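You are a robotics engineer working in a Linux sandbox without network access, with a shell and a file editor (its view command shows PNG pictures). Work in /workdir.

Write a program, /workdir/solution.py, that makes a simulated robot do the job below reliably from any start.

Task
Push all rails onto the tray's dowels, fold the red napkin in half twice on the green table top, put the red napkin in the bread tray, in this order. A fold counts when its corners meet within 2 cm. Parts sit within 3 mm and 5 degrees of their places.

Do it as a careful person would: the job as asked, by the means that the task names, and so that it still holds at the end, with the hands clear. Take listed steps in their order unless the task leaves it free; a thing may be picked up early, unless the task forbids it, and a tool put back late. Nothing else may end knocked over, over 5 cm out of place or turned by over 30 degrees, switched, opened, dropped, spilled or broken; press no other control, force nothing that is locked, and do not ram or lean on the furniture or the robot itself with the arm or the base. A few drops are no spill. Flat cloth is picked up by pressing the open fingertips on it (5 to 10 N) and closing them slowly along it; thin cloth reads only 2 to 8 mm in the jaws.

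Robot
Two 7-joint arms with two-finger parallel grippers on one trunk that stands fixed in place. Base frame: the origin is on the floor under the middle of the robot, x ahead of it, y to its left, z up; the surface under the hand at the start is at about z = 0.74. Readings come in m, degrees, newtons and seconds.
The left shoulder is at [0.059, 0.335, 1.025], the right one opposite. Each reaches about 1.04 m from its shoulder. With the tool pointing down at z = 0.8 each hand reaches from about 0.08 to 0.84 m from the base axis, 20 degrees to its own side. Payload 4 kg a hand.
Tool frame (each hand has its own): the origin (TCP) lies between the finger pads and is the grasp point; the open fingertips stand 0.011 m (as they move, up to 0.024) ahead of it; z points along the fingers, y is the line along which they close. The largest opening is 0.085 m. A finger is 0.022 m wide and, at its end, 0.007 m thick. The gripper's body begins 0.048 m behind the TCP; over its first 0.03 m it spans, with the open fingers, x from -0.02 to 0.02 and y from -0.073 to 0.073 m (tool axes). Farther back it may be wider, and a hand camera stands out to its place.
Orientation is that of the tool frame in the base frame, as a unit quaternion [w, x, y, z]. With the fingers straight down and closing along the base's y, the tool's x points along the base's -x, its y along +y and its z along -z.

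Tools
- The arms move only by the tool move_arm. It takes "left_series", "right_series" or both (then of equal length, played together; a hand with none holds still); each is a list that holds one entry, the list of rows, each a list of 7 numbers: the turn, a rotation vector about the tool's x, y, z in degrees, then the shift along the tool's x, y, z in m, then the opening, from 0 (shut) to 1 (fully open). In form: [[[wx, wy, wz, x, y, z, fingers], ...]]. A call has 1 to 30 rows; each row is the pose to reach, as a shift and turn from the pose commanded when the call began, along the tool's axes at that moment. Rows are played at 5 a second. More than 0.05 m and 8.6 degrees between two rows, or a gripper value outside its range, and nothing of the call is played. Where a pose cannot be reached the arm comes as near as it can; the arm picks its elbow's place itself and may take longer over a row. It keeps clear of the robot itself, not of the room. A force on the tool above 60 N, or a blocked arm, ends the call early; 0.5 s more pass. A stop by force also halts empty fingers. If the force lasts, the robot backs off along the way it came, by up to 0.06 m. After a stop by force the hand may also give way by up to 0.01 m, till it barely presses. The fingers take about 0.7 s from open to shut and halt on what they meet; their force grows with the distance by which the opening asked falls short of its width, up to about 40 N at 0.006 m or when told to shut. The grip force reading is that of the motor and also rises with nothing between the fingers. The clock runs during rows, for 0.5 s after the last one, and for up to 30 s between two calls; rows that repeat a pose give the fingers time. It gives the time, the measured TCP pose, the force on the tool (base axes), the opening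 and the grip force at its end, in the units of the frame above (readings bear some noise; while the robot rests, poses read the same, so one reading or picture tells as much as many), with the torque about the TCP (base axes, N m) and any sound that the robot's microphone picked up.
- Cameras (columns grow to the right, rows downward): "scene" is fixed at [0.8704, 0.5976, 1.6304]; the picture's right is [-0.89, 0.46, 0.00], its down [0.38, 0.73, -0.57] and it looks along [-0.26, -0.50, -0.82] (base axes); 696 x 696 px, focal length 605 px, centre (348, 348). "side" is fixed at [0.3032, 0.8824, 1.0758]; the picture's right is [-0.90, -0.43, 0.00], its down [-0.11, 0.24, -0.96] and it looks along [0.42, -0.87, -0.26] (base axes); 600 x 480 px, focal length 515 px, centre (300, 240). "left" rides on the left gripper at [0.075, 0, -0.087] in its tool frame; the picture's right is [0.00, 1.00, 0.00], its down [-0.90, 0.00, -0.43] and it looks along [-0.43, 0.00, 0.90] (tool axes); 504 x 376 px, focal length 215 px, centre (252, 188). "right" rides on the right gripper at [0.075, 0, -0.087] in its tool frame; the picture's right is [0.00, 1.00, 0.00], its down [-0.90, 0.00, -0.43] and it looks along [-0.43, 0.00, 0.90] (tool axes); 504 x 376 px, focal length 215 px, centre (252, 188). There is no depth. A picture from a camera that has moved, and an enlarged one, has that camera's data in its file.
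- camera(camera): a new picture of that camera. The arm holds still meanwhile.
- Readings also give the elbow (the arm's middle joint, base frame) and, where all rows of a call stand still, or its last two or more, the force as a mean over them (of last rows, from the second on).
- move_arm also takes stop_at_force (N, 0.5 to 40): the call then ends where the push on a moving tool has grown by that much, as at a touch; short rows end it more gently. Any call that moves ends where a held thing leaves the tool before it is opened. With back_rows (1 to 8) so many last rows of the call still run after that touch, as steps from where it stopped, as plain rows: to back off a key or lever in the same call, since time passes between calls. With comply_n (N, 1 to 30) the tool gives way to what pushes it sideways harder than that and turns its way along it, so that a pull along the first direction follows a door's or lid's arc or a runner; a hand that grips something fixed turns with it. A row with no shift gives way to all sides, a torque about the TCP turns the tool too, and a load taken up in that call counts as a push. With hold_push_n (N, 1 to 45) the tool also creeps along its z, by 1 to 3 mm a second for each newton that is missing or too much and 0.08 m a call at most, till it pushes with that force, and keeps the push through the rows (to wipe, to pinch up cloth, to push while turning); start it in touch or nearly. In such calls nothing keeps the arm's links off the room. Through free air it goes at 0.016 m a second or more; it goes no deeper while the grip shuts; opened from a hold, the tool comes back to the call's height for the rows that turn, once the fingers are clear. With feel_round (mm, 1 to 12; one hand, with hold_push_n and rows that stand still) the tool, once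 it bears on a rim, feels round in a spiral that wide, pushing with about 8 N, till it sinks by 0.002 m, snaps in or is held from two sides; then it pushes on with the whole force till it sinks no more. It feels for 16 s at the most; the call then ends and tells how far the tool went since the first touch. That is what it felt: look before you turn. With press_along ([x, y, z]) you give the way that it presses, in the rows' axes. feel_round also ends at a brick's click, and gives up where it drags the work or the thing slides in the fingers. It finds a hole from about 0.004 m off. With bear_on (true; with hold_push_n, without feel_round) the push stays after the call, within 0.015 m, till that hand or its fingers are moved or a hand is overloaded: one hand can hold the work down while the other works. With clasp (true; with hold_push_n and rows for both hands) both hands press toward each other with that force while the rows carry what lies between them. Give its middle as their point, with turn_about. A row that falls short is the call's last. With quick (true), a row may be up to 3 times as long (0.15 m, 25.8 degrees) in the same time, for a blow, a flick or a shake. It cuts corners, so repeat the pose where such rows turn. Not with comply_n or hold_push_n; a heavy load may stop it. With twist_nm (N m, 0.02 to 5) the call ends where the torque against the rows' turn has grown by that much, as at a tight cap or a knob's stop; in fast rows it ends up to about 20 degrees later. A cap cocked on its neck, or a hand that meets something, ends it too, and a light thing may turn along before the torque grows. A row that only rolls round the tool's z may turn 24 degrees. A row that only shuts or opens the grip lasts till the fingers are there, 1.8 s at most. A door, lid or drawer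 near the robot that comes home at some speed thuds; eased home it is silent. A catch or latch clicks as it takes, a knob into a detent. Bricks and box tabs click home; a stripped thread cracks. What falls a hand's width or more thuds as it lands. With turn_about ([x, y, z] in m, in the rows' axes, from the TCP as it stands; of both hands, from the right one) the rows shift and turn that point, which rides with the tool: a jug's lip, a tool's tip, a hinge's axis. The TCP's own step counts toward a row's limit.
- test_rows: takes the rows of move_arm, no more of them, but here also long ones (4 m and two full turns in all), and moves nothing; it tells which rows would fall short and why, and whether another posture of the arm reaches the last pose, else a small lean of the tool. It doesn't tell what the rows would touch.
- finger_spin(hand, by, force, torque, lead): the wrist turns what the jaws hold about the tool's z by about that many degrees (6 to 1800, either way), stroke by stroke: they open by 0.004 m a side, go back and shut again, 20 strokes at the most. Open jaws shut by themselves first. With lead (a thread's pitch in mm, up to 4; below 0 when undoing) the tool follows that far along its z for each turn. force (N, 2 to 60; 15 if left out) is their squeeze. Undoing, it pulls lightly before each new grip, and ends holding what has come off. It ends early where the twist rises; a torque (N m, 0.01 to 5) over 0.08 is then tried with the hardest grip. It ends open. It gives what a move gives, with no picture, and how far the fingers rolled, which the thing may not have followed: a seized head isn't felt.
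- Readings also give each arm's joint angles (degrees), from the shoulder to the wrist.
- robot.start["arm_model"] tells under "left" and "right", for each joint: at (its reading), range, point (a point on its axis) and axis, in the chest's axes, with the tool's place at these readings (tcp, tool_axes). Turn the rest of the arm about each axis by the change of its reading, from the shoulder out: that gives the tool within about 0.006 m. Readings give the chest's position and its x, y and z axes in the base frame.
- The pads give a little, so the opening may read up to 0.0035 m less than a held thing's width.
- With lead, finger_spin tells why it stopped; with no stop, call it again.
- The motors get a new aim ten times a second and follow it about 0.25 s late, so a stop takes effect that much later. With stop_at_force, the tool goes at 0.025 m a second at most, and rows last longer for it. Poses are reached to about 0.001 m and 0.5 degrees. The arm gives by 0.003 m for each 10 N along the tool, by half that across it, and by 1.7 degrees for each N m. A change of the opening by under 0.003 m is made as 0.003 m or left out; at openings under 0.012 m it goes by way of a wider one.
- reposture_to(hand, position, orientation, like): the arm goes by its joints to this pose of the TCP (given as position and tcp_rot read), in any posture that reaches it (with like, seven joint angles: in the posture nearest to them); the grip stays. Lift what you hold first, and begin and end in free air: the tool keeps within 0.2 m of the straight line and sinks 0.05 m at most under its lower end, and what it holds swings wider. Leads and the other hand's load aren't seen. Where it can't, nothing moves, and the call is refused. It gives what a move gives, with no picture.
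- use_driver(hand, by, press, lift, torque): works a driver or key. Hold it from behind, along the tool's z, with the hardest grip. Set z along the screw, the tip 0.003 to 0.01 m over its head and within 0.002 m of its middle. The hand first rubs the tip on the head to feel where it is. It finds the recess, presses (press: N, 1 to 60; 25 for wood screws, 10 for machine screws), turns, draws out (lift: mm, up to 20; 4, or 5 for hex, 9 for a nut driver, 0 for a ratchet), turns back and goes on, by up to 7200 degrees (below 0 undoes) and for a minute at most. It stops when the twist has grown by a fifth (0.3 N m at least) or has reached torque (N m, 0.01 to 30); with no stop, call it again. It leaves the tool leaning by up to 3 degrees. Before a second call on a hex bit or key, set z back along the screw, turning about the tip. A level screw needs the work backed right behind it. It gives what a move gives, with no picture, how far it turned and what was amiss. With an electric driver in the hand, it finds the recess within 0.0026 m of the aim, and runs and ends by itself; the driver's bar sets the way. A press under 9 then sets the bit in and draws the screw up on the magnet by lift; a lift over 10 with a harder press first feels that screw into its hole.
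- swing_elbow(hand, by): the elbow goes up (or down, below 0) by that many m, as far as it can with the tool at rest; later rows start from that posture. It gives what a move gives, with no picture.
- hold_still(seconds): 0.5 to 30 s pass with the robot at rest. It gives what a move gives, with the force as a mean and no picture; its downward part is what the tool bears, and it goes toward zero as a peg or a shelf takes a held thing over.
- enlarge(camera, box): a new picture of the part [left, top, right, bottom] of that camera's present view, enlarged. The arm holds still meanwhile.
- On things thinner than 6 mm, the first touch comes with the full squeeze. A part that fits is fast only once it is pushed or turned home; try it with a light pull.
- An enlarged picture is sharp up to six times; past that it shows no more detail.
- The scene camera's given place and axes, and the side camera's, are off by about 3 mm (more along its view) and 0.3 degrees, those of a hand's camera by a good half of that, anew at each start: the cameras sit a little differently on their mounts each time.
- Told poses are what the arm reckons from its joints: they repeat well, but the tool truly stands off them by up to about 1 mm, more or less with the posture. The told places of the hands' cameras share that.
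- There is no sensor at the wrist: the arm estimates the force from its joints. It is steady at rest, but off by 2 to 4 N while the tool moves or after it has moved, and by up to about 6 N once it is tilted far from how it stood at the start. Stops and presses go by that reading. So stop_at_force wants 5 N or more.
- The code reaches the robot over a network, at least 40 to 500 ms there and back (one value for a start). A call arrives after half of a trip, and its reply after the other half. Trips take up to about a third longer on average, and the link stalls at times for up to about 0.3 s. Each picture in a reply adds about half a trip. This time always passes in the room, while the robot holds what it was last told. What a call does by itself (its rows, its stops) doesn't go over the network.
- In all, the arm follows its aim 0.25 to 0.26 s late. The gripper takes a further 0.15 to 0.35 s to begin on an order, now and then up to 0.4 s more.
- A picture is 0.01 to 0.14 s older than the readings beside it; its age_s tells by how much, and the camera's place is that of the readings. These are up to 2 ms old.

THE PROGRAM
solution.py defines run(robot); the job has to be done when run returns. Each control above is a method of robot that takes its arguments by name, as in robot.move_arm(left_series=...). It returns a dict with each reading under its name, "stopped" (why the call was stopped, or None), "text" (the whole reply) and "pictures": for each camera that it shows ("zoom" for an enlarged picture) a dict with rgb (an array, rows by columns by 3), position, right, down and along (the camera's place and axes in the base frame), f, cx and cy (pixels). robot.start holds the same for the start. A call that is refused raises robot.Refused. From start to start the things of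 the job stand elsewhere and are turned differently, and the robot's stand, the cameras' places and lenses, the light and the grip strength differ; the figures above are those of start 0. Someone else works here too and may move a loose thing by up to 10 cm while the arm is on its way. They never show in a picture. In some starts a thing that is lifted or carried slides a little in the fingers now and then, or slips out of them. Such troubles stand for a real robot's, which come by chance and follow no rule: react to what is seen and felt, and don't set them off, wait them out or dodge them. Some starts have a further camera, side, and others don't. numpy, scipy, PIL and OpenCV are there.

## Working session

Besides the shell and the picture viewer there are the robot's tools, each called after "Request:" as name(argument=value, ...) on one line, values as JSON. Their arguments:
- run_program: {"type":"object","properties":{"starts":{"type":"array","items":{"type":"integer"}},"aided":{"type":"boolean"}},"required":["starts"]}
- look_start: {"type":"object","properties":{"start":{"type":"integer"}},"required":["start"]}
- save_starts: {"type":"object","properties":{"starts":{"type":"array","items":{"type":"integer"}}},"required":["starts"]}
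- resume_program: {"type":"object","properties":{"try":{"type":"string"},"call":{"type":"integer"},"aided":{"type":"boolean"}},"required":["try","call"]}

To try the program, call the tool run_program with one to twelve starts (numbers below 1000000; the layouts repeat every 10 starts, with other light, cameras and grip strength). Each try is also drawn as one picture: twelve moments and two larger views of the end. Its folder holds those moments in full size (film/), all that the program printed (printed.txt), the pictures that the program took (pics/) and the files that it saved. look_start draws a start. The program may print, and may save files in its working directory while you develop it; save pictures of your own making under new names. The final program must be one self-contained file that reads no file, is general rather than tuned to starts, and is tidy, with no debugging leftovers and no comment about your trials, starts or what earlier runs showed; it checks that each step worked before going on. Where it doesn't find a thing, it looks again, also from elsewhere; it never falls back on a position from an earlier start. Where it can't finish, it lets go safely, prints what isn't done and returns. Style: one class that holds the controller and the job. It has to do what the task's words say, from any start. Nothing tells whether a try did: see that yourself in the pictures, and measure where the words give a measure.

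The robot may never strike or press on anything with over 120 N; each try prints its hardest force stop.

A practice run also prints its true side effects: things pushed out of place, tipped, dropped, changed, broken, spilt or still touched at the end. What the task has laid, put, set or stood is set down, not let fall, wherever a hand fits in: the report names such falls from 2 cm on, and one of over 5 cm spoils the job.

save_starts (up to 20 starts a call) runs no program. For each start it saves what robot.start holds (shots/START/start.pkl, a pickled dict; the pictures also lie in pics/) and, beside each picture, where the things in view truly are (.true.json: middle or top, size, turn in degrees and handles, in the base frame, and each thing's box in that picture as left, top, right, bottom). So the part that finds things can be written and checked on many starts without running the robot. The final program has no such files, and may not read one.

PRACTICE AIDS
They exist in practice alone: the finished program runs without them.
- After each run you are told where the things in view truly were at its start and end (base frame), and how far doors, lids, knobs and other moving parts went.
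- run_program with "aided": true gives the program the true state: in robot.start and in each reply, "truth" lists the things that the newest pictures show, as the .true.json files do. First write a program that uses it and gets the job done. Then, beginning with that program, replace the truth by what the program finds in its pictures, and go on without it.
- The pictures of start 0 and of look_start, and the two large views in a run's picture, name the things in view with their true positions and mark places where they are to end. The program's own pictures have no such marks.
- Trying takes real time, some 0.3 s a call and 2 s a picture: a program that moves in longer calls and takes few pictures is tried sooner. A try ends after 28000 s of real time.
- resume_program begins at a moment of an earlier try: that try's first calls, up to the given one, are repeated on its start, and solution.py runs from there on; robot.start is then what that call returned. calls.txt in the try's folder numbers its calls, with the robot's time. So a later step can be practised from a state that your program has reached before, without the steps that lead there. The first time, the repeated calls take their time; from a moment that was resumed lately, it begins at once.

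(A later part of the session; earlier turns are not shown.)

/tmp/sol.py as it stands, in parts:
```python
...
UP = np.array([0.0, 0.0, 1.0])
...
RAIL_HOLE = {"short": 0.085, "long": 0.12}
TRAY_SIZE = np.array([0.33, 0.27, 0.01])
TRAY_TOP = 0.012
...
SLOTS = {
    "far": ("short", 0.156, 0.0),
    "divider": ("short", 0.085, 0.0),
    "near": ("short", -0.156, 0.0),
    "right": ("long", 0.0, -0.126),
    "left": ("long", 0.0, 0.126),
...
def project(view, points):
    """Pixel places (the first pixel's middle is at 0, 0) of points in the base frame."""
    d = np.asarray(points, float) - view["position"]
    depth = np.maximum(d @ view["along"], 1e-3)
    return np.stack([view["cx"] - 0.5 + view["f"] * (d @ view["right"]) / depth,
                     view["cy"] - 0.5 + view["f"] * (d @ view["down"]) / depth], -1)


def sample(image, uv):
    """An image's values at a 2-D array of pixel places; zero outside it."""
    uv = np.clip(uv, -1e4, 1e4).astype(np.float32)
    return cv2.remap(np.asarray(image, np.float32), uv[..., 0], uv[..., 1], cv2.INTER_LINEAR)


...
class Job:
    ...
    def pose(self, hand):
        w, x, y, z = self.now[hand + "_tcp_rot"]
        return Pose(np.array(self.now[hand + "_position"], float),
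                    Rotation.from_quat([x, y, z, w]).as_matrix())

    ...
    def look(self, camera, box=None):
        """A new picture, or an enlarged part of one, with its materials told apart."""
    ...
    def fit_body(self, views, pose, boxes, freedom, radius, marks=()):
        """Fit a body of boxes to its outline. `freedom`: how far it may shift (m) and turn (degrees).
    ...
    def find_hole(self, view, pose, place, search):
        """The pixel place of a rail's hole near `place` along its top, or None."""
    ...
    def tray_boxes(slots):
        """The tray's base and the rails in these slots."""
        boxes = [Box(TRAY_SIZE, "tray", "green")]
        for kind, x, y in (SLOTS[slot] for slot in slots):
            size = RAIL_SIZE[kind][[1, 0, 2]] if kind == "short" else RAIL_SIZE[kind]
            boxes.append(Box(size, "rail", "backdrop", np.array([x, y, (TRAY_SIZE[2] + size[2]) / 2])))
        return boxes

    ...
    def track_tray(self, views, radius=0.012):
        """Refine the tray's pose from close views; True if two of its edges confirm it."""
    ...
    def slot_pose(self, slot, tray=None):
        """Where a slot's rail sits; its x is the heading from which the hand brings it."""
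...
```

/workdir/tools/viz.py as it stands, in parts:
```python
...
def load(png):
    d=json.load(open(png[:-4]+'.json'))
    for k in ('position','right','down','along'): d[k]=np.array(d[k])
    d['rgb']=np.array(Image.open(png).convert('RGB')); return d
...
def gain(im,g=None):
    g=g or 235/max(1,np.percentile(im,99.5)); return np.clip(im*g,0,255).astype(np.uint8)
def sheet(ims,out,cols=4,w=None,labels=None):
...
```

```bash
cd /workdir; cat src/d_rails.py
```

```text
    # ------------------------------------------------------------------ the tray

    def lookout(self, hand, y=None):
        """The ways to a place, by default at its own side, from where a hand looks down."""
        y = 0.36 * SIDE[hand] if y is None else y
        return [self.rise(hand, 0.13), Way(np.array([0.62, y, self.table_z + 0.25]), tool(0, 25), 1.0)]

    def survey(self, aside=0.0):
        """Pictures of the table from both hands and from the scene camera."""
        self.travel({"left": self.lookout("left", 0.36 + aside),
                     "right": self.lookout("right", -0.12 + aside)}, settle=1)
        for hand in set(HANDS) - self.calibrated:
            self.calibrate(hand)
        views = [self.look(camera) for camera in (*HANDS, "scene")]
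        self.map_table(views)
        return views

    @staticmethod
    def tray_boxes(slots):
        """The tray's base and the rails in these slots."""
        boxes = [Box(TRAY_SIZE, "tray", "green")]
        for kind, x, y in (SLOTS[slot] for slot in slots):
            size = RAIL_SIZE[kind][[1, 0, 2]] if kind == "short" else RAIL_SIZE[kind]
            boxes.append(Box(size, "rail", "backdrop", np.array([x, y, (TRAY_SIZE[2] + size[2]) / 2])))
        return boxes

    def find_tray(self, views):
        """Find the tray anywhere in these views."""
        wood = self.mapped(views, "tray", TRAY_TOP) > 0
        wood = largest(morph(wood & self.table, cv2.MORPH_OPEN, 6))
        evidence = np.where(self.mapped(views, "green", TRAY_TOP) > 0, -1.0, wood)
        for _, pose in self.find_rectangles(evidence, {"tray": TRAY_SIZE[:2]}, 0.45, 1):
            if self.tray is not None and pose.R[:, 0] @ self.tray.R[:, 0] < 0:
                pose = Pose(pose.p, turn(UP, 180) @ pose.R)
            pose = Pose(pose.p + (TRAY_TOP - TRAY_SIZE[2] / 2) * UP, pose.R)
            pose, support = self.fit_body(views, pose, self.tray_boxes(SLOTS),
                                          [0.05, 0.05, 0, 0, 0, 10], 0.02)
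            if min(support[:2].max(), support[2:].max()) > 0.15 or self.seated:
                self.tray = pose
                return
        raise Setback("the tray is not in view")

    def track_tray(self, views, radius=0.012):
        """Refine the tray's pose from close views; True if two of its edges confirm it."""
        boxes = self.tray_boxes(self.seated if self.carried else SLOTS)
        pose, support = self.fit_body(views, self.tray, boxes, [0.01, 0.01, 0, 0, 0, 3], radius)
        confirmed = min(support[:2].max(), support[2:].max()) > 0.1 and support.sum() > 0.45
        if confirmed:
            self.tray = pose
        return confirmed

    def view_tray(self):
        """A picture from above the tray, which is looked for again if it is not there."""
        for attempt in range(3):
            above = np.r_[self.tray.p[:2] - [0.125, 0], self.table_z + 0.26]
            self.travel({"right": [self.rise("right", 0.12),
                                   Way(above, tool(0, 25), None if self.carried else 1.0)]}, settle=1)
            view = self.look("right")
            if self.track_tray([view], 0.02):
                return view
            self.find_tray([view, self.look("scene")][:2 if attempt else 1])
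        raise Setback("the tray cannot be made out")

    def measure_tray(self):
        """Find the tray; its known size gives the table's height, its dowels its far end."""
        for aside in (0.0, -0.2, 0.2, 0.0):
            try:
                self.find_tray(self.survey(aside))
                view = self.view_tray()
                break
            except Setback as setback:
                print("Looking again:", setback)
        else:
            raise Setback("the tray was not found")
        self.map_table([view])
        self.travel({"right": [Way(np.r_[self.tray.p[:2] - [0.04, 0], self.table_z + 0.19])]}, settle=1)
        view = self.look("right")
        pose, support = self.fit_body([view], self.tray, self.tray_boxes(()),
                                      [0.02, 0.02, 0.02, 0, 0, 3], 0.015)
        if support[:2].min() > 0.3:
            self.tray, self.table_z = pose, pose.p[2] - TRAY_TOP + TRAY_SIZE[2] / 2
        grey = cv2.GaussianBlur(view["light"], (0, 0), 0.7)
        relief = np.sqrt(np.abs(cv2.blur((grey - cv2.medianBlur(grey, 5)) ** 2, (9, 9))))
        _, x, _ = SLOTS["divider"]
        dowels = np.array([[[end * x, side * RAIL_HOLE["short"], 0.02] for side in (-1, 1)]
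                           for end in (1, -1)])
        ahead, behind = sample(relief, project(view, self.tray.p + dowels @ self.tray.R.T)).sum(1)
        if behind > 2 * ahead:
            self.tray = Pose(self.tray.p, turn(UP, 180) @ self.tray.R)

    def slot_pose(self, slot, tray=None):
        """Where a slot's rail sits; its x is the heading from which the hand brings it."""
        tray = self.tray if tray is None else tray
        kind, x, y = SLOTS[slot]
        pose = compose(tray, Pose(np.array([x, y, TRAY_SIZE[2] / 2 + 0.015]),
                                  turn(UP, 90 if kind == "short" else 0)))
        if pose.R[:, 0] @ level(-90 if kind == "short" else 0) < 0:
            pose = Pose(pose.p, turn(UP, 180) @ pose.R)
        return pose

    def slot_in_reach(self, slot, tray=None):
        grasp = self.rail_grasp(SLOTS[slot][0], self.slot_pose(slot, tray))
        return self.spare_reach("right", grasp.p + 0.04 * UP, grasp.R)

    def handle(self):
        """The dowel (tray frame) by which the tray is slid: a near one, away from the napkin."""
        end = -np.sign(self.tray.R[0, 0])
        return np.array([end * SLOTS["far"][1], end * RAIL_HOLE["short"], 0.0])

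    def slide_tray(self, by):
        """Lift the tray's near end by a dowel, clear of the table's edge, and slide it."""
        hand, R = "right", tool(heading_of(self.tray.R[:, 0] * np.sign(self.tray.R[0, 0])))
        height = self.table_z + TRAY_TOP + TIP + 0.003

        def dowel():
            return np.r_[(self.tray.p + self.tray.R @ self.handle())[:2], height]

        self.travel({hand: [self.rise(hand, 0.11), Way(dowel() + 0.05 * UP, R, 0.36)]})
        self.track_tray([self.look(hand)], 0.006)
        if self.move(hand, dowel(), step=0.015, stop_at_force=10):
            self.shift(hand, 0.05 * UP)
            raise Setback("the fingers met something beside the dowel")
        self.move(hand, opening=0.0)
        held = 0.004 < self.gap(hand) < 0.011
        if held:
            there = self.aim[hand].p
            self.play({hand: [Way(there + 0.006 * UP), Way(there + by + 0.006 * UP),
                              Way(there + by)]}, step=0.016, rows=2)
            self.tray = Pose(self.tray.p + by, self.tray.R)
        self.move(hand, opening=0.36)
        self.shift(hand, 0.06 * UP)
        if not held:
            raise Setback("the dowel was missed")

    def draw_tray_near(self, slot):
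        """Slide the tray toward the robot until a slot is in reach."""
        for _ in range(4):
            if self.slot_in_reach(slot) > 0:
                return
            if self.tray_home is None:
                self.tray_home = self.tray
            way = unit(self.tray.R @ (self.handle() * [1.85, 1, 0]))
            for distance in np.arange(0.01, 0.3, 0.004):
                tray = Pose(self.tray.p + distance * way, self.tray.R)
                if self.slot_in_reach(slot, tray) > 0.013 or self.inside_table(tray.p) < 0.07:
                    break
            self.slide_tray(distance * way)
            self.view_tray()
        raise Setback("the tray's far dowels stay out of reach")

    def put_tray_back(self):
        for _ in range(4):
            if self.tray_home is None or np.linalg.norm(self.tray.p - self.tray_home.p) < 0.02:
                self.tray_home = None
                return
            self.slide_tray((self.tray_home.p - self.tray.p
                             + (self.tray_home.R - self.tray.R) @ self.handle()) * [1, 1, 0])
            self.view_tray()
        raise Setback("the tray does not go back to its place")

    # ------------------------------------------------------------------ the rails

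    def on_tray(self, point):
        return (np.abs(self.tray.R.T @ (point - self.tray.p))[:2] < TRAY_SIZE[:2] / 2 + 0.02).all()

    def find_rails(self, views, near=None):
        """The loose rails; with `near`, in a view from above that place, also those that lie flat."""
        base = TRAY_TOP if near is not None and self.on_tray(near) else 0.0
        for view in views:
            view["loose"] = view["rail"] & ~view["gripper"]
            for slot in self.seated:
                view["loose"] &= ~silhouette(view, self.slot_pose(slot), RAIL_SIZE[SLOTS[slot][0]] + 0.005)
        green, rail, tray, napkin = (self.mapped(views, name, base + 0.027) > 0
                                     for name in ("green", "loose", "tray", "napkin"))
        rail &= morph(self.table | footprint(self.tray, *TRAY_SIZE[:2]), cv2.MORPH_DILATE, 4)
        sizes = {(kind, True): size[:2] for kind, size in RAIL_SIZE.items()}
        if near is not None:
            rail &= np.linalg.norm(self.grid[..., :2] - near[:2], axis=-1) < 0.25
            sizes.update({(kind, False): size[::2] for kind, size in RAIL_SIZE.items()})
        evidence = np.select([green, rail, tray | napkin], [-1.0, 1.0, -0.5], 0.0)
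        return [Rail(kind, Pose(pose.p + (base + (0.015 if standing else 0.008)) * UP, pose.R), standing)
                for (kind, standing), pose
                in self.find_rectangles(evidence, sizes, 0.55 if base else 0.8, 12)
                if self.inside_table(pose.p) > 0.02 or self.on_tray(pose.p)]

    @staticmethod
    def rail_grasp(kind, pose, ahead=None):
        """The hand's pose on a rail: leaning along it, with the hole ahead in the camera's view."""
        if ahead is None:
            ahead = 0.012 if kind == "long" else 0.0
        return Pose(pose.p + pose.R @ [ahead, 0, 0.016], pose.R @ tool(0, RAIL_LEAN))

    def facing(self, hand, rail):
        """The hand's spare reach at a rail, and the rail's pose, turned end for end if that helps."""
        options = []
        for half_turns in (0, 1):
            pose = Pose(rail.pose.p, turn(UP, 180 * half_turns) @ rail.pose.R)
            grasp = self.rail_grasp(rail.kind, pose)
            if abs(heading_of(pose.R[:, 0])) < 110:
                options.append((self.spare_reach(hand, grasp.p + 0.07 * UP, grasp.R), pose))
        return max(options, key=lambda option: option[0])

    def grip_rail(self, hand, grasp, pose, step):
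        """Go down to a grasp, or till the fingertips touch, and grip the rail that is at `pose`."""
        touched = self.move(hand, grasp.p, step=step, settle=1, stop_at_force=8)
        self.move(hand, self.pose(hand).p + 0.002 * UP if touched else None, opening=0.0)
        if not 0.012 < self.gap(hand) < 0.036:
            raise Setback("the jaws did not close on the rail")
        there = self.pose(hand)
        along = unit(np.cross(UP, there.R[:, 1]))
        middle = there.p + along * (along @ (pose.p - there.p))
        pose = Pose(np.r_[middle[:2], pose.p[2]], turn(UP, heading_of(along)))
        self.carried = hand, compose(inverse(there), pose), pose
        return self.carried[1]

    def pick_rail(self, hand, rail):
        """Grip a rail. Gives its pose in the tool's frame, or None if it does not stand there."""
        pose, other = self.facing(hand, rail)[1], HANDS[hand == "left"]
        grasp = self.rail_grasp(rail.kind, pose)
        self.travel({hand: [self.rise(hand, 0.11), Way(grasp.p + 0.075 * UP, grasp.R, 0.5)],
                     other: self.lookout(other)}, settle=1)
        for _ in range(3):
            view = self.look(hand)
            found, support = self.fit_body([view], pose, [Box(RAIL_SIZE[rail.kind], "rail", "coloured")],
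                                           [0.02, 0.01, 0, 0, 0, 4], 0.012)
            hole = self.find_hole(view, found, RAIL_HOLE[rail.kind], 0.008)
            if support[:2].max() < 0.3 or support[:2].min() < 0.1 or hole is None:
                return None
            moved, pose = np.linalg.norm(found.p - pose.p), found
            grasp = self.rail_grasp(rail.kind, pose)
            if moved < 0.006:
                break
            self.travel({hand: [Way(grasp.p + 0.075 * UP, grasp.R)]}, settle=1)
        self.move(hand, grasp.p + 0.032 * UP, grasp.R, 0.34, step=0.02)
        held = self.grip_rail(hand, grasp, pose, 0.005)
        if self.gap(hand) > 0.019:
            raise Setback("the jaws closed on more than the rail")
        return held

    def rescue_rail(self, hand, rail, place):
        """Take up a rail that lies flat or on top of something, and stand it at a free place."""
        other, pose = HANDS[hand == "left"], self.facing(hand, rail)[1]
        self.travel({hand: [self.rise(hand, 0.13)], other: self.lookout(other)})
        for _ in range(3):
            R = pose.R @ tool(0, RAIL_LEAN)
            self.travel({hand: [Way(pose.p + 0.17 * UP - 0.04 * pose.R[:, 0], R, 1.0)]}, settle=1)
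            view = self.look(hand)
            rails = self.find_rails([view], pose.p)
            if not rails:
                raise Setback("the rail is not where it was seen")
            found = min(rails, key=lambda found: np.linalg.norm(found.pose.p - pose.p))
            moved, pose = np.linalg.norm(found.pose.p - pose.p), self.facing(hand, found)[1]
            if np.linalg.norm(pose.p - rail.pose.p) > 0.06:
                raise Setback("the rail has been moved")
            if moved < 0.012:
                break
        along, across = np.meshgrid(np.linspace(-0.015, 0.015, 7),
                                    np.r_[-0.03:-0.018:0.002, 0.02:0.032:0.002])
        beside = np.stack([along, across, np.zeros_like(along)], -1)
        seats = [(self.slot_pose(slot), RAIL_HOLE[SLOTS[slot][0]]) for slot in SLOTS]
        dowels = np.array([seat.p + side * hole * seat.R[:, 0]
                           for seat, hole in seats for side in (-1, 1)])
        dowels, hole = (dowels - pose.p) @ pose.R[:, :2], RAIL_HOLE[found.kind]
        caught = np.hypot(np.abs(dowels[:, 0]) - hole, dowels[:, 1]) < 0.009

        def merit(ahead):
            """Room for the fingers, reach, and nearness to a dowel that the rail has caught."""
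            grasp = self.rail_grasp(found.kind, pose, ahead)
            room = sample(view["coloured"], project(view, pose.p + (beside + [ahead, 0, 0]) @ pose.R.T))
            in_the_way = (np.abs(dowels[~caught] - [ahead, 0]) < [0.022, 0.04]).all(1).any()
            spare = self.spare_reach(hand, grasp.p + 0.06 * UP, grasp.R)
            return (room.mean() - 0.5 * in_the_way + 50 * min(spare, 0)
                    - np.abs(ahead - np.r_[dowels[caught, 0], 0.05][0]) * (3 if caught.any() else 1))

        ahead = max((side * step for side in (1, -1) for step in np.arange(0.035, hole + 0.005, 0.01)),
                    key=merit)
        grasp = self.rail_grasp(found.kind, Pose(np.r_[pose.p[:2], self.table_z + 0.004], pose.R), ahead)
        self.travel({hand: [Way(grasp.p + 0.1 * UP, grasp.R, 0.55)]})
        self.grip_rail(hand, grasp, pose, 0.005)
        flat, there = self.gap(hand) > 0.023, self.pose(hand)
        pose = self.carried[2]
        pose.p[2] = max(there.p[2] - 0.027, self.table_z) + (0.008 if flat else 0.015)
        held = compose(inverse(there), pose)
        self.carried = hand, held, pose
        if caught.any():
            self.draw_off_dowel(hand)
        if flat:
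            hand, held = other, self.hand_over(hand, held, found.kind, ahead, place)
        self.lay_rail(hand, held, place, 0.03)

    def draw_off_dowel(self, hand):
        """Lift the held rail off a dowel; it is let down again if the tray comes along."""
        def edges():
            return self.fit_body([self.look(hand)], self.tray, self.tray_boxes(self.seated),
                                 [0.002, 0.002, 0, 0, 0, 0.5], 0.003)[1].sum()

        before, (p, R) = edges(), self.aim[hand]
        self.play({hand: [Way(p + height * UP, turn(UP, swing) @ R) for height, swing
                          in ((0.006, 2), (0.014, -2), (0.022, 2), (0.035, 0))]}, rows=4)
        if edges() < 0.4 * before:
            self.move(hand, p, step=0.005, stop_at_force=10)
            self.carried = None
            raise Setback("the rail sticks on a dowel")

    def hand_over(self, giver, held, kind, ahead, place):
        """Pass a rail that was gripped lying flat to the other hand, which holds it upright."""
        taker = HANDS[giver == "left"]
        middle = np.array([0.66, np.clip(place.p[1], -0.05, 0.12), self.table_z + 0.13])
        given, taken = (Pose(middle, turn([1, 0, 0], -45 * SIDE[hand])) for hand in (giver, taker))
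        offer = compose(given, inverse(held))
        grasp = self.rail_grasp(kind, taken, ahead - np.sign(ahead) * 0.125)
        self.travel({giver: [self.rise(giver, 0.13), Way(*offer)],
                     taker: [self.rise(taker, 0.13), Way(grasp.p + 0.08 * taken.R[:, 2], grasp.R, 0.6)]},
                    step=0.035)
        self.travel({taker: [Way(grasp.p)]}, step=0.02)
        self.move(taker, opening=0.0)
        if not 0.012 < self.gap(taker) < 0.02:
            self.move(taker, opening=0.6)
            self.shift(taker, 0.08 * taken.R[:, 2])
            self.travel({taker: self.lookout(taker)})
            raise Setback("the other hand did not get hold of the rail")
        self.move(giver, opening=0.65)
        self.carried = taker, compose(inverse(self.pose(taker)), taken), place
        self.shift(giver, 0.07 * given.R[:, 2], step=0.025)
        self.travel({giver: self.lookout(giver)[1:]})
        return self.carried[1]

    def free_place(self, kind, views):
        """A free place for a rail that both hands reach."""
        things = sum(self.mapped(views, name, 0.0) for name in ("rail", "tray", "napkin")) > 0
        things = morph(things & (self.mapped(views, "green", 0.0) == 0), cv2.MORPH_OPEN, 1)
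        room = cv2.distanceTransform((self.table & ~things).astype(np.uint8), cv2.DIST_L2, 5) * CELL
        middles = self.grid[::5, ::5][room[::5, ::5] > 0.02] + (self.table_z + 0.015) * UP
        middles = middles[middles[:, 1] > -0.15]
        best, half = (-0.012, None), RAIL_SIZE[kind][0] / 2
        for heading in np.arange(-40.0, 41.0, 5.0) if len(middles) else ():
            R = turn(UP, heading)
            grasp = self.rail_grasp(kind, Pose(middles, R))
            line = middles[:, None] + np.linspace(-half, half, 25)[:, None] * R[:, 0]
            spare = np.min([self.spare_reach(hand, grasp.p + 0.07 * UP, grasp.R) for hand in HANDS], 0)
            score = np.minimum(np.minimum(spare / 2, sample(room, cells(line)).min(1) - 0.025), 0.02)
            score -= 0.01 * np.abs(middles[:, 1] - 0.05) + 1e-5 * abs(heading)
            if score.max() > best[0]:
                best = score.max(), Pose(middles[np.argmax(score)], R)
        if best[1] is None:
            raise Setback("there is no free place for a rail")
        return best[1]

    def lay_rail(self, hand, held, pose, doubt=0.012):
        """Carry the held rail to a pose on the table, set it down by touch and let go."""
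        goal = compose(pose, inverse(held))
        self.travel({hand: [self.rise(hand, 0.075 + doubt), Way(goal.p + (0.042 + doubt) * UP, goal.R),
                            Way(goal.p + doubt * UP)]}, step=0.035)
        self.move(hand, goal.p - doubt * UP, step=0.004, stop_at_force=8)
        self.move(hand, opening=(self.gap(hand) + 0.011) / JAW)
        self.carried = None
        self.shift(hand, 0.05 * UP, step=0.025)

    def fetch_rail(self, kind, attempt):
        """Get a rail of this kind into the right hand, by way of the left one if need be."""
        views = self.survey((0.0, 0.0, 0.12, -0.12, -0.26)[attempt % 5])
        rails = [rail for rail in self.find_rails(views) if not self.on_tray(rail.pose.p)]
        wanted = sorted((rail for rail in rails if rail.kind == kind),
                        key=lambda rail: -self.facing("right", rail)[0])
        if not wanted:
            raise Setback("no %s rail is in view" % kind)
        rail = wanted[attempt // 2 % len(wanted)]
        others = [other for other in rails if other is not rail
                  and np.linalg.norm(other.pose.p - rail.pose.p) < 0.1]
        if attempt % 4 == 3 and others:
            rail = min(others, key=lambda other: np.linalg.norm(other.pose.p - rail.pose.p))
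        hand = "right" if self.facing("right", rail)[0] > 0 else max(
            HANDS, key=lambda hand: self.facing(hand, rail)[0])
        place = None if hand == "right" else self.free_place(rail.kind, views)
        held = self.pick_rail(hand, rail)
        if held is not None and hand == "right" and rail.kind == kind:
            return held
        place = place or self.free_place(rail.kind, views)
        if held is None:
            self.rescue_rail(hand, rail, place)
        else:
            self.lay_rail(hand, held, place)
        held = self.pick_rail("right", Rail(kind, place, True)) if rail.kind == kind else None
        if held is None:
            raise Setback("no %s rail stands at the free place" % kind)
        return held

    def rail_in_hand(self, kind, held, gripped=None):
        """Measure the held rail's pose in the tool's frame, by its outline and its hole.

        `gripped` is the hole's place in the picture when the rail still stood on the table.
        """
        view = self.look("right", [126, 0, 378, 188])
        there, mark = self.pose("right"), np.array([RAIL_HOLE[kind], 0, 0.015])
        boxes, pose = [Box(RAIL_SIZE[kind], "rail", "coloured")], compose(there, held)
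        pose, _ = self.fit_body([view], pose, boxes, [0.02, 0.003, 0, 0, 0, 1], 0.005)
        hole = self.find_hole(view, pose, mark[0], 0.025)
        if hole is None:
            raise Setback("the rail has slid far in the fingers")
        if gripped is not None and np.linalg.norm(hole - gripped) < 2.5:
            return held, hole, view
        slid = gripped is not None
        pose, support = self.fit_body([view], compose(there, held) if slid else pose, boxes,
                                      [0.02, 0.003, 0.01 * slid, 0, 5 * slid, 1], 0.005,
                                      [(view, mark, hole)])
        if support[:2].max() < 0.12:
            raise Setback("the held rail cannot be made out")
        return compose(inverse(there), pose), hole, view

    def push_rail(self, goal):
        """From just over the dowels, push the held rail down to the hand's goal. True if home.

        A rail that bears on both dowels is felt round; one that has caught one of them is swung.
        """
        hand, down = "right", [*map(float, -goal.R[2])]

        def above():
            return self.pose(hand).p[2] - goal.p[2]

        self.shift(hand, -0.011 * UP, step=0.004, settle=1)
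        if above() < DOWEL - 0.004:
            self.shift(hand, -(above() + 0.012) * UP, step=0.005, stop_at_force=7)
        for width in (1.0, 1.5, 2.0):
            there = self.pose(hand).p
            if above() > DOWEL - 0.004:
                self.move(hand, there, rows=3, hold_push_n=10, feel_round=3 * width, press_along=down)
            elif above() > 0.005:
                self.play({hand: [Way(there, turn(UP, 1.5 * width * side) @ goal.R)
                                  for side in (1, 0, -1, 0)]}, rows=6, hold_push_n=7, press_along=down)
        return above() < 0.005

    def seat_rail(self, slot, held):
        """Bring the held rail over its dowels, line it up by eye and push it home."""
        hand, kind = "right", SLOTS[slot][0]
        held, hole, _ = self.rail_in_hand(kind, held)
        for attempt in range(4):
            seat = self.slot_pose(slot)
            inward = unit((self.tray.p - seat.p) * [1, 1, 0]) * (-1 if slot == "divider" else 1)
            goal = compose(seat, inverse(held))
            beside = goal.p + 0.03 * inward + 0.042 * UP
            if self.spare_reach(hand, beside, goal.R) < -0.015:
                raise Setback("the dowels are out of reach")
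            ways = [Way(beside, goal.R)]
            if np.linalg.norm(beside - self.aim[hand].p) > 0.06:
                ways = [self.rise(hand, 0.115), Way(np.r_[beside[:2], self.table_z + 0.115], goal.R),
                        *ways]
            self.travel({hand: ways}, step=0.04, settle=1)
            held, hole, close = self.rail_in_hand(kind, held, hole)
            if not self.track_tray([self.look(hand), close]):
                self.view_tray()
                continue
            goal = compose(self.slot_pose(slot), inverse(held))
            self.move(hand, goal.p + 0.04 * UP, goal.R, step=0.02)
            self.trim(hand, Pose(goal.p + (DOWEL + (0.0045 if kind == "short" else 0.009)) * UP, goal.R))
            if kind == "long":
                self.shift(hand, -0.0045 * UP)
            home = self.push_rail(goal)
            if home or self.pose(hand).p[2] < goal.p[2] + DOWEL - 0.006:
                self.move(hand, self.pose(hand).p, opening=0.34)
                self.carried = None
                self.shift(hand, 0.075 * UP, step=0.025, settle=1)
                self.aim[hand] = self.pose(hand)
                return
            self.shift(hand, 0.02 * UP, step=0.01)
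        raise Setback("the rail does not go onto its dowels")

    def check_slots(self, view):
        """Note the slots in which a view from above shows a rail with both holes on the dowels."""
        holes = {}
        for slot, (kind, _, _) in SLOTS.items():
            seat, hole = self.slot_pose(slot), RAIL_HOLE[kind]
            top = seat.p + 0.015 * UP + np.linspace(-0.8, 0.8, 40)[None, :, None] * hole * seat.R[:, 0]
            covered = sample(view["coloured"], project(view, top)).mean() < 0.3
            holes[slot] = [(view, self.tray.R.T @ (seat.p + seat.R @ [place, 0, 0.015] - self.tray.p), uv)
                           for place in (-hole, hole) if covered
                           for uv in [self.find_hole(view, seat, place, 0.005)] if uv is not None]
        self.tray, _ = self.fit_body([view], self.tray, self.tray_boxes(self.seated),
                                     [0.003, 0.003, 0, 0, 0, 1], 0.004,
                                     [mark for slot in self.seated for mark in holes[slot]])
        pixel = (view["position"][2] - self.tray.p[2]) / view["f"]
        self.seated = [slot for slot, marks in holes.items() if (slot in self.seated) + sum(
            np.linalg.norm(uv - project(view, self.tray.p + self.tray.R @ point)) * pixel < 0.003
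            for _, point, uv in marks) >= 2]

    def build_tray(self):
        """Push the five rails on; for those out of reach the tray is drawn nearer meanwhile."""
        self.measure_tray()
        shorts = sorted((slot for slot in SLOTS if SLOTS[slot][0] == "short"),
                        key=lambda slot: -self.slot_pose(slot).p[0])
        failures = 0
        for _ in range(45):
            try:
                self.let_go()
                view = self.view_tray()
                self.check_slots(view)
                empty = [slot for slot in (*shorts, "right", "left") if slot not in self.seated]
                if not empty:
                    return self.put_tray_back()
                strays = [rail for rail in self.find_rails([view], self.tray.p)
                          if self.on_tray(rail.pose.p)]
                if strays:
                    rail = strays[failures % len(strays)]
                    self.rescue_rail("right", rail, self.free_place(rail.kind, self.survey()))
                    continue
                if empty[0] not in shorts[:2]:
                    self.put_tray_back()
                self.draw_tray_near(empty[0])
                self.seat_rail(empty[0], self.fetch_rail(SLOTS[empty[0]][0], failures))
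                failures = 0
            except Setback as setback:
                print("Once more:", setback)
                failures += SLIPPED not in str(setback)
        raise Setback("not all rails are on their dowels")

    def let_go(self):
        """Put a rail that is still held back where it was taken, and open the hands."""
        if self.carried is not None and self.gap(self.carried[0]) > 0.008:
            self.aim = {hand: self.pose(hand) for hand in HANDS}
            self.lay_rail(*self.carried, 0.02)
        self.carried = None
        for hand in HANDS:
            if self.opening[hand] < 0.1:
                self.move(hand, opening=0.4)
```

```bash
cd /workdir; cat dev/trace.py tools/build.sh tools/dev.sh tools/show.py tools/viz.py tools/pics.py src/probe_base.py
```

```text
# ======================= development tracing (not part of the final file)
import time as _time, functools as _ft, traceback as _tb
np.set_printoptions(precision=4, suppress=True, linewidth=220)
import sys as _sys, builtins as _bi
_log = open("log.txt", "w")
_count = [0, 10]
def print(*a, **k):
    _bi.print(*a, file=_log, flush=True)
    if a and isinstance(a[0], str) and a[0][:1].isupper():
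        _count[0] += a[0].startswith("Once more")
        if _count[0] <= 5 or not a[0].startswith("Once more"): _bi.print(str(" ".join(map(str, a))).replace("; the commanded pose is now the measured one", "")[:130])
        if _count[0] > _count[1] and a[0].startswith("Once more"): raise RuntimeError("too many setbacks")
class _Spy:
    def __init__(s, r):
        s.job = None; s._r = r; s.start = r.start; s.Refused = r.Refused; s.n = 0; s.t = r.start.get("time", 0); s.truth = r.start.get("truth"); s.last = r.start
    def __getattr__(s, name):
        f = getattr(s._r, name)
        def g(**k):
            if s.job is not None: _states[s.n] = _snap(s.job)
            s.n += 1
            out = f(**k)
            s.t = out.get("time", s.t)
            if out.get("truth") is not None: s.truth = out["truth"]
            if name == "move_arm":
                s.last = out
                extra = [l for l in out["text"].split("\n") if l and not l.startswith(("stop", "time", "left_", "right_", "chest", "left joints", "right joints"))]
                if out["stopped"] or extra: print("      [%d] %s %s" % (s.n, (out["stopped"] or "").split("; the commanded")[0].replace("stopped in ", "").replace("the force on the tool changed by as much as was asked", "touch")[:110], str(extra)[:260] if extra else ""))
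            return out
        return g
def _fmt(x):
    if isinstance(x, Pose):
        e = Rotation.from_matrix(x.R).as_euler("ZYX", degrees=True)
        return "P(%s|%s)" % (np.round(x.p, 4), np.round(e, 1))
    if isinstance(x, dict): return "view" if "rgb" in x else "{%s}" % ", ".join("%s: %s" % (k, _fmt(v)) for k, v in x.items())
    if isinstance(x, (list, tuple)): return "(" + ", ".join(_fmt(i) for i in x[:8]) + ")"
    if isinstance(x, np.ndarray): return str(np.round(x, 4)) if x.size < 13 else "arr%s" % (x.shape,)
    if isinstance(x, float): return "%.4f" % x
    return str(x)
_depth = [0]
def _wrap(name):
    f = getattr(Job, name)
    @_ft.wraps(f)
    def g(self, *a, **k):
        pad = "  " * _depth[0]
        if name in _ENTER: print("%s> %s %s  [call %d t=%.0f]" % (pad, name, _fmt(a)[:200], self.robot.n, self.robot.t))
        _depth[0] += 1; t0 = _time.process_time()
        try:
            r = f(self, *a, **k)
        except Setback as e:
            print("%s! %s: %s [call %d]" % (pad, name, e, self.robot.n)); raise
        finally:
            _depth[0] -= 1
        if r is not None or name not in _ENTER: print("%s< %s = %s [call %d cpu %.1f]" % (pad, name, _fmt(r)[:600], self.robot.n, _time.process_time() - t0))
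        if name in _AFTER: _AFTER[name](self, pad, r, *a)
        return r
    setattr(Job, name, g)
def _true(self, name):
    return [t for t in (self.robot.truth or []) if name in t["name"] and "centre" in t]
def _tray(self, pad, r, *a):
    t = _true(self, "bread tray")
    if t and self.tray is not None: print(pad, "  tray", _fmt(self.tray), "err mm", np.round((self.tray.p - t[0]["centre"])[:2] * 1000, 1), "true yaw", t[0]["yaw"], "tilt", t[0]["tilt"], "table_z %.4f" % self.table_z)
def _rails(self, pad, r, *a):
    print(pad, "  true:", [(t["name"][0], t["centre"], t["yaw"], t["tilt"]) for t in _true(self, "rail")])
def _push(self, pad, r, goal):
    print(pad, '  off goal mm', np.round((self.pose('right').p - goal.p) * 1000, 1), self.now['right_ft_force'])
_ENTER = set("measure_tray slide_tray draw_tray_near put_tray_back pick_rail lay_rail fetch_rail seat_rail rescue_rail hand_over push_rail draw_off_dowel".split())
_AFTER = dict(find_tray=_tray, track_tray=_tray, measure_tray=_tray, find_rails=_rails, check_slots=lambda self, pad, r, *a: (print(pad, '  seated', self.seated), _rails(self, pad, r)), push_rail=_push, rescue_rail=_rails)
for _n in sorted(_ENTER | set(_AFTER) | set("calibrate fit_body find_hole rail_in_hand free_place".split())):
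    if hasattr(Job, _n): _wrap(_n)
import pickle as _pk, zlib as _zl, base64 as _b64
_states = {}
def _snap(job):
    return _zl.compress(_pk.dumps({k: _plain(v) for k, v in vars(job).items() if k not in ("robot", "now", "grid")}), 1)
def _plain(v):
    if isinstance(v, tuple): return ("#", type(v).__name__, [_plain(i) for i in v])
    if isinstance(v, list): return [_plain(i) for i in v]
    if isinstance(v, dict): return {k: _plain(i) for k, i in v.items()}
    return v
def _rich(v):
    if isinstance(v, tuple): return tuple(map(_rich, v[2])) if v[1] == "tuple" else globals()[v[1]](*map(_rich, v[2]))
    if isinstance(v, list): return [_rich(i) for i in v]
    if isinstance(v, dict): return {k: _rich(i) for k, i in v.items()}
    return v
_RESUME = None
def _P(p, e): return Pose(np.array(p, float), Rotation.from_euler("ZYX", e, degrees=True).as_matrix())
def run(robot):
    job = Job(_Spy(robot)); job.robot.job = job
    if _RESUME:
        job.robot.n = _RESUME[0]
        vars(job).update(_rich(_pk.loads(_zl.decompress(_b64.b64decode(_RESUME[1])))))
    try:
        _main(job)
    except Exception:
        print("Crash", _tb.format_exc()[-140:]); _tb.print_exc(file=_log)
    _pk.dump(_states, open("state.pkl", "wb"))
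    print("END call", job.robot.n, "t", job.robot.t)
def _main(job):
    job.run()
_AFTER["calibrate"] = lambda self, pad, r, hand: print(pad, "mount", hand, self.mount[hand].p * 1000, self.calibrated)
#!/bin/bash
cd /workdir; cat src/[a-z]_*.py $1 > ${2:-solution.py}; python3 -m py_compile ${2:-solution.py}
#!/bin/bash
# tools/dev.sh devfile [RUN CALL]: dev build, optionally with the Job's state at that call of that run
cd /workdir; cat dev/trace.py $1 > /tmp/d.py
if [ -n "$2" ]; then python3 -c "
import pickle,base64
s=pickle.load(open('runs/$2/state.pkl','rb'))
print('_RESUME = (%d, %r)' % ($3, base64.b64encode(s[$3])))" >> /tmp/d.py; fi
tools/build.sh /tmp/d.py
import sys; sys.path[:0]=['/workdir/tools','/tmp']
import viz, pickle, numpy as np, glob, os
from sol import *
class _R: pass
def job(start=0):
    r=_R(); r.start=pickle.load(open(f'/workdir/shots/{start}/start.pkl','rb')); return Job(r)
def masks(v):
    return np.dstack([v['napkin']*255+v['rail']*110+v['tray']*230,v['green']*140+v['tray']*200,v['rail']*255]).astype(np.uint8)
def views(j,run,names):
    d=glob.glob(f'/workdir/runs/{run}*')[0]+'/pics/'
    out=[]
    for n in names:
        f=glob.glob(d+n+'*.png')[0]; cam=os.path.basename(f)[4:-4]
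        out.append(j.classify('right' if cam=='zoom' else cam,viz.load(f)))
    return out
import sol, zlib, re
_src=open('/workdir/dev/trace.py').read(); exec(_src[_src.index('def _rich'):_src.index('_RESUME = None')], vars(sol))
def at(run,call):
    """Job with the state after `call` calls of a run (offline)."""
    j=job(0); vars(j).update(sol._rich(pickle.loads(zlib.decompress(pickle.load(open(f'/workdir/runs/{run}/state.pkl','rb'))[call])))); return j
_M=np.array([[0,1,0],[-.9023,0,-.431],[-.431,0,.9023]]).T
def pic(run,call):
    """file of the picture taken by call number `call` (1-based as in log.txt)"""
    d=f'/workdir/runs/{run}'; L=[l.split() for l in open(d+'/calls.txt') if l[0].isdigit()]
    fs=[f for f in sorted(glob.glob(d+'/pics/*.png')) if not os.path.basename(f).startswith('000')]
    k=[int(l[0]) for l in L if l[-1] in ('camera','enlarge')]
    return fs[k.index(call)-len(k)]
def see(run,call,cam=None):
    """(job, view) for the picture of that call, with the calibrated camera place"""
    j=at(run,call-1); f=pic(run,call); c=viz.load(f); cam=cam or os.path.basename(f)[4:-4].replace('zoom','right')
    class R:
        def camera(s,camera): return {"pictures":{camera:c}}
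    j.robot=R()
    if cam in HANDS:
        Rt=np.stack([c['right'],c['down'],c['along']],1)@_M.T; q=Rotation.from_matrix(Rt).as_quat()
        j.now=dict(j.now); j.now.update({cam+'_position':c['position']-Rt@[.075,0,-.087],cam+'_tcp_rot':[q[3],*q[:3]],cam+'_finger_gap':j.opening[cam]*JAW})
    return j,j.look(cam)
def draw(j,v,pose,boxes,z=2):
    im=cv2.resize(viz.gain(v['rgb']),None,fx=z,fy=z); P=lambda u: tuple(np.round(u*z+(z-1)/2).astype(int).tolist())
    for b in boxes:
        pts,nrm,off,_=j.edge_offsets(v,pose,b,0.003)
        for u in project(v,pose.p+j.outline(v,pose,b)[0]@pose.R.T): cv2.circle(im,P(u),1,(255,255,0),-1)
        for u in project(v,pose.p+pts@pose.R.T)+nrm*off[:,None]: cv2.circle(im,P(u),1,(255,0,255),-1)
    return im
import numpy as np, json, cv2, glob, pickle
from PIL import Image
def load(png):
    d=json.load(open(png[:-4]+'.json'))
    for k in ('position','right','down','along'): d[k]=np.array(d[k])
    d['rgb']=np.array(Image.open(png).convert('RGB')); return d
def proj(c,P):
    P=np.asarray(P,float)-c['position']; z=P@c['along']
    return np.stack([c['cx']+c['f']*(P@c['right'])/z,c['cy']+c['f']*(P@c['down'])/z],-1)
def back(c,uv,z):
    uv=np.asarray(uv,float); d=c['along']+((uv[...,0:1]-c['cx'])*c['right']+(uv[...,1:2]-c['cy'])*c['down'])/c['f']
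    return c['position']+d*((z-c['position'][2])/d[...,2:3])
def top(c,z,x0,x1,y0,y1,res):
    X,Y=np.meshgrid(np.arange(x0,x1,res),np.arange(y0,y1,res),indexing='ij')
    uv=proj(c,np.stack([X,Y,np.full_like(X,z)],-1)).astype(np.float32)-0.5
    return cv2.remap(c['rgb'],uv[...,0],uv[...,1],cv2.INTER_CUBIC)
def gain(im,g=None):
    g=g or 235/max(1,np.percentile(im,99.5)); return np.clip(im*g,0,255).astype(np.uint8)
def sheet(ims,out,cols=4,w=None,labels=None):
    ims=[np.array(Image.open(i).convert('RGB')) if isinstance(i,str) else i for i in ims]
    ims=[np.dstack([i]*3) if i.ndim==2 else i for i in ims]
    if w: ims=[cv2.resize(i,(w,int(i.shape[0]*w/i.shape[1])),interpolation=cv2.INTER_AREA) for i in ims]
    H=max(i.shape[0] for i in ims); W=max(i.shape[1] for i in ims); rows=-(-len(ims)//cols)
    S=np.zeros((H*rows,W*min(cols,len(ims)),3),np.uint8)
    for j,i in enumerate(ims):
        i=np.ascontiguousarray(i).copy()
        if labels: cv2.putText(i,str(labels[j]),(3,14),0,0.45,(255,255,0),1)
        S[j//cols*H:j//cols*H+i.shape[0],j%cols*W:j%cols*W+i.shape[1]]=i
    Image.fromarray(S).save(out)
import sys; sys.path.insert(0,'/workdir/tools')
from viz import *
import os
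run=sys.argv[1]; pat=sys.argv[2] if len(sys.argv)>2 else ''; cols=int(sys.argv[3]) if len(sys.argv)>3 else 4; w=int(sys.argv[4]) if len(sys.argv)>4 else 400
import re
d=glob.glob(f'/workdir/runs/{run}*')[0]
fs=[f for f in sorted(glob.glob(d+'/pics/*.png')+glob.glob(d+'/*.png')+glob.glob(d+'/*.jpg')) if re.search(pat,os.path.basename(f)) and not os.path.basename(f).startswith(('000_','film'))]
print([os.path.basename(f) for f in fs])
sheet([gain(np.array(Image.open(f).convert('RGB'))) for f in fs],'/tmp/m.png',cols,w,[os.path.basename(f)[:-4] for f in fs])
import numpy as np, pickle, time, json
from scipy.spatial.transform import Rotation as Rot
np.set_printoptions(precision=4,suppress=True,linewidth=200)
def quatR(q): return Rot.from_quat([q[1],q[2],q[3],q[0]]).as_matrix()
DOWN=np.diag([-1.,1.,-1.])
def Rz(d): return Rot.from_euler('z',d,degrees=True).as_matrix()
def tool(yaw=0,lean=0,roll=0): return Rz(yaw)@DOWN@Rot.from_euler('y',lean,degrees=True).as_matrix()@Rot.from_euler('x',roll,degrees=True).as_matrix()
class B:
    def __init__(s,robot):
        s.r=robot; s.last=robot.start; s.g={h:min(1,robot.start[h+'_finger_gap']/0.085) for h in('left','right')}
        for h in s.g:
            if s.g[h]<0.22: s.g[h]=0
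        s.aim={h:s.pose(h) for h in s.g}
    def pose(s,h): return np.array(s.last[h+'_position']),quatR(s.last[h+'_tcp_rot'])
    def multi(s,T,step=0.045,n=1,hold=0,quiet=False,**kw):
        """T: hand -> list of (p,R,g)"""
        cur={h:(*s.aim[h],s.g[h]) for h in T}; seq={h:[] for h in T}
        for i in range(len(next(iter(T.values())))):
            tg={}; m=n
            for h in T:
                p,R,g=T[h][i]; p0,R0,g0=cur[h]
                tg[h]=(p0 if p is None else np.array(p,float),R0 if R is None else R,g0 if g is None else g)
                m=max(m,int(np.ceil(np.linalg.norm(tg[h][0]-p0)/step)),int(np.ceil(np.degrees(Rot.from_matrix(R0.T@tg[h][1]).magnitude())/8)))
            for h in T:
                p0,R0,g0=cur[h]; p,R,g=tg[h]; rv=Rot.from_matrix(R0.T@R).as_rotvec()
                for k in range(1,m+1): seq[h].append((p0+(p-p0)*k/m,R0@Rot.from_rotvec(rv*k/m).as_matrix(),g0+(g-g0)*k/m))
                cur[h]=tg[h]
        for h in T: seq[h]+=[seq[h][-1]]*hold
        N=len(seq[h]); t=time.time()
        for a in range(0,N,30):
            args={}
            for h in T:
                p0,R0=s.aim[h]
                args[h+'_series']=[[[*map(float,Rot.from_matrix(R0.T@R).as_rotvec(degrees=True)),*map(float,R0.T@(p-p0)),float(np.clip(g,0,1))] for p,R,g in seq[h][a:a+30]]]
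            s.last=s.r.move_arm(**args,**kw)
            for h in T:
                p,R,g=seq[h][a:a+30][-1]; s.g[h]=g; s.aim[h]=(p,R)
                if s.last['stopped'] or 'hold_push_n' in kw or 'comply_n' in kw: s.aim[h]=s.pose(h)
            if s.last['stopped']: break
        if not quiet:
          for h in T:
            q,Q=s.pose(h); p,R,g=seq[h][-1]
            print('go',h[0],p,'err',np.round((q-p)*1000,1),np.round(Rot.from_matrix(Q@R.T).as_rotvec(degrees=True),2),'F',s.last[h+'_ft_force'],'gap',s.last[h+'_finger_gap'],s.last[h+'_grip_force'],'J',np.round(s.last[h+'_joint angles']).astype(int),'t',s.last['time'],'real %.1f'%(time.time()-t),(s.last['stopped'] or '')[:90],s.extra())
        return s.last
    def extra(s):
        return [l for l in s.last['text'].split('\n') if not any(l.startswith(k) for k in ('stop','time','left_','right_','chest','left joints','right joints'))] or ''
    def go(s,h,p=None,R=None,g=None,**kw): return s.multi({h:[(p,R,g)]},**kw)
    def rel(s,h,d,**kw): return s.go(h,s.aim[h][0]+np.array(d),**kw)
    def cam(s,*cs):
        for c in cs: r=s.r.camera(camera=c)
        return r
    def truth(s,name,cam='scene'):
        return [t for t in s.r.camera(camera=cam)['truth'] if name in t['name']]
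```

```bash
cd /workdir; python3 - <<'E'
import re
s=open('src/d_rails.py').read()
old=s[s.index('    def check_slots'):s.index('    def build_tray')]
new='''    def holes_at(self, view, slot):
        """Marks of the holes that a view from above, or its enlargement, shows in a slot's rail."""
        seat, hole, marks = self.slot_pose(slot), RAIL_HOLE[SLOTS[slot][0]], []
        top = seat.p + 0.015 * UP + np.linspace(-1, 1, 40)[:, None] * hole * seat.R[:, 0]
        if sample(view["coloured"], project(view, top[None, 4:-4])).mean() > 0.3:
            return marks
        for place, point in ((-hole, top[0]), (hole, top[-1])):
            close, uv = view, self.find_hole(view, seat, place, 0.005)
            if uv is None and not (marks and slot in self.seated):
                middle = np.clip(project(view, point), [63, 47], np.subtract(view["light"].shape[::-1], [63, 47]))
                close = self.look(view["camera"], [*map(int, np.r_[middle - [63, 47], middle + [63, 47]])])
                uv = self.find_hole(close, seat, place, 0.005)
            if uv is not None:
                marks.append((close, self.tray.R.T @ (point - self.tray.p), uv))
        return marks

    def check_slots(self, view):
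        """Note the slots in which a view from above shows a rail with both holes on the dowels."""
        holes = {slot: self.holes_at(view, slot) for slot in SLOTS}
        self.tray, _ = self.fit_body([view], self.tray, self.tray_boxes(self.seated),
                                     [0.003, 0.003, 0, 0, 0, 1], 0.004,
                                     [mark for slot in self.seated for mark in holes[slot]])
        distance = view["position"][2] - self.tray.p[2]
        self.seated = [slot for slot, marks in holes.items() if (slot in self.seated) + sum(
            np.linalg.norm(uv - project(close, self.tray.p + self.tray.R @ point))
            < 0.003 * close["f"] / distance for close, point, uv in marks) >= 2]

'''
s=s.replace(old,new)
s=s.replace('''        if support[:2].min() > 0.3:
            self.tray, self.table_z = pose, pose.p[2] - TRAY_TOP + TRAY_SIZE[2] / 2
''','''        if support[:2].min() > 0.3 and abs(pose.p[2] - self.tray.p[2]) > 0.004:
            self.tray, self.table_z = pose, pose.p[2] - TRAY_TOP + TRAY_SIZE[2] / 2
        self.track_tray([view], 0.005)
''')
s=s.replace("its known size gives the table's height","its known size checks the table's height")
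open('src/d_rails.py','w').write(s)
E
tools/build.sh "" /tmp/sol.py; ls runs/023_start14 runs/023_start14/film | head -40; tail -3 runs/023_start14/calls.txt
python3 - <<'E'
import sys; sys.path.insert(0,'/workdir/tools')
from viz import *
ims=[]
for s in range(10):
    c=load(glob.glob(f'/workdir/shots/{s}/pics/*scene.png')[0])
    ims.append(gain(top(c,0.75,0.45,1.05,-0.7,0.6,0.0025))[::-1,::-1])
sheet(ims,'/tmp/m.png',3,None,list(range(10)))
E
```

```text
runs/023_start14:
calls.txt
film
film.png
log.txt
pics
printed.txt
solution.py
state.pkl

runs/023_start14/film:
00_0s.png
01_15s.png
02_39s.png
03_60s.png
04_83s.png
05_105s.png
06_131s.png
07_162s.png
08_184s.png
09_218s.png
10_276s.png
11_309s.png
166 305.6 s move_arm
167 308.0 s move_arm
168 308.3 s camera
```

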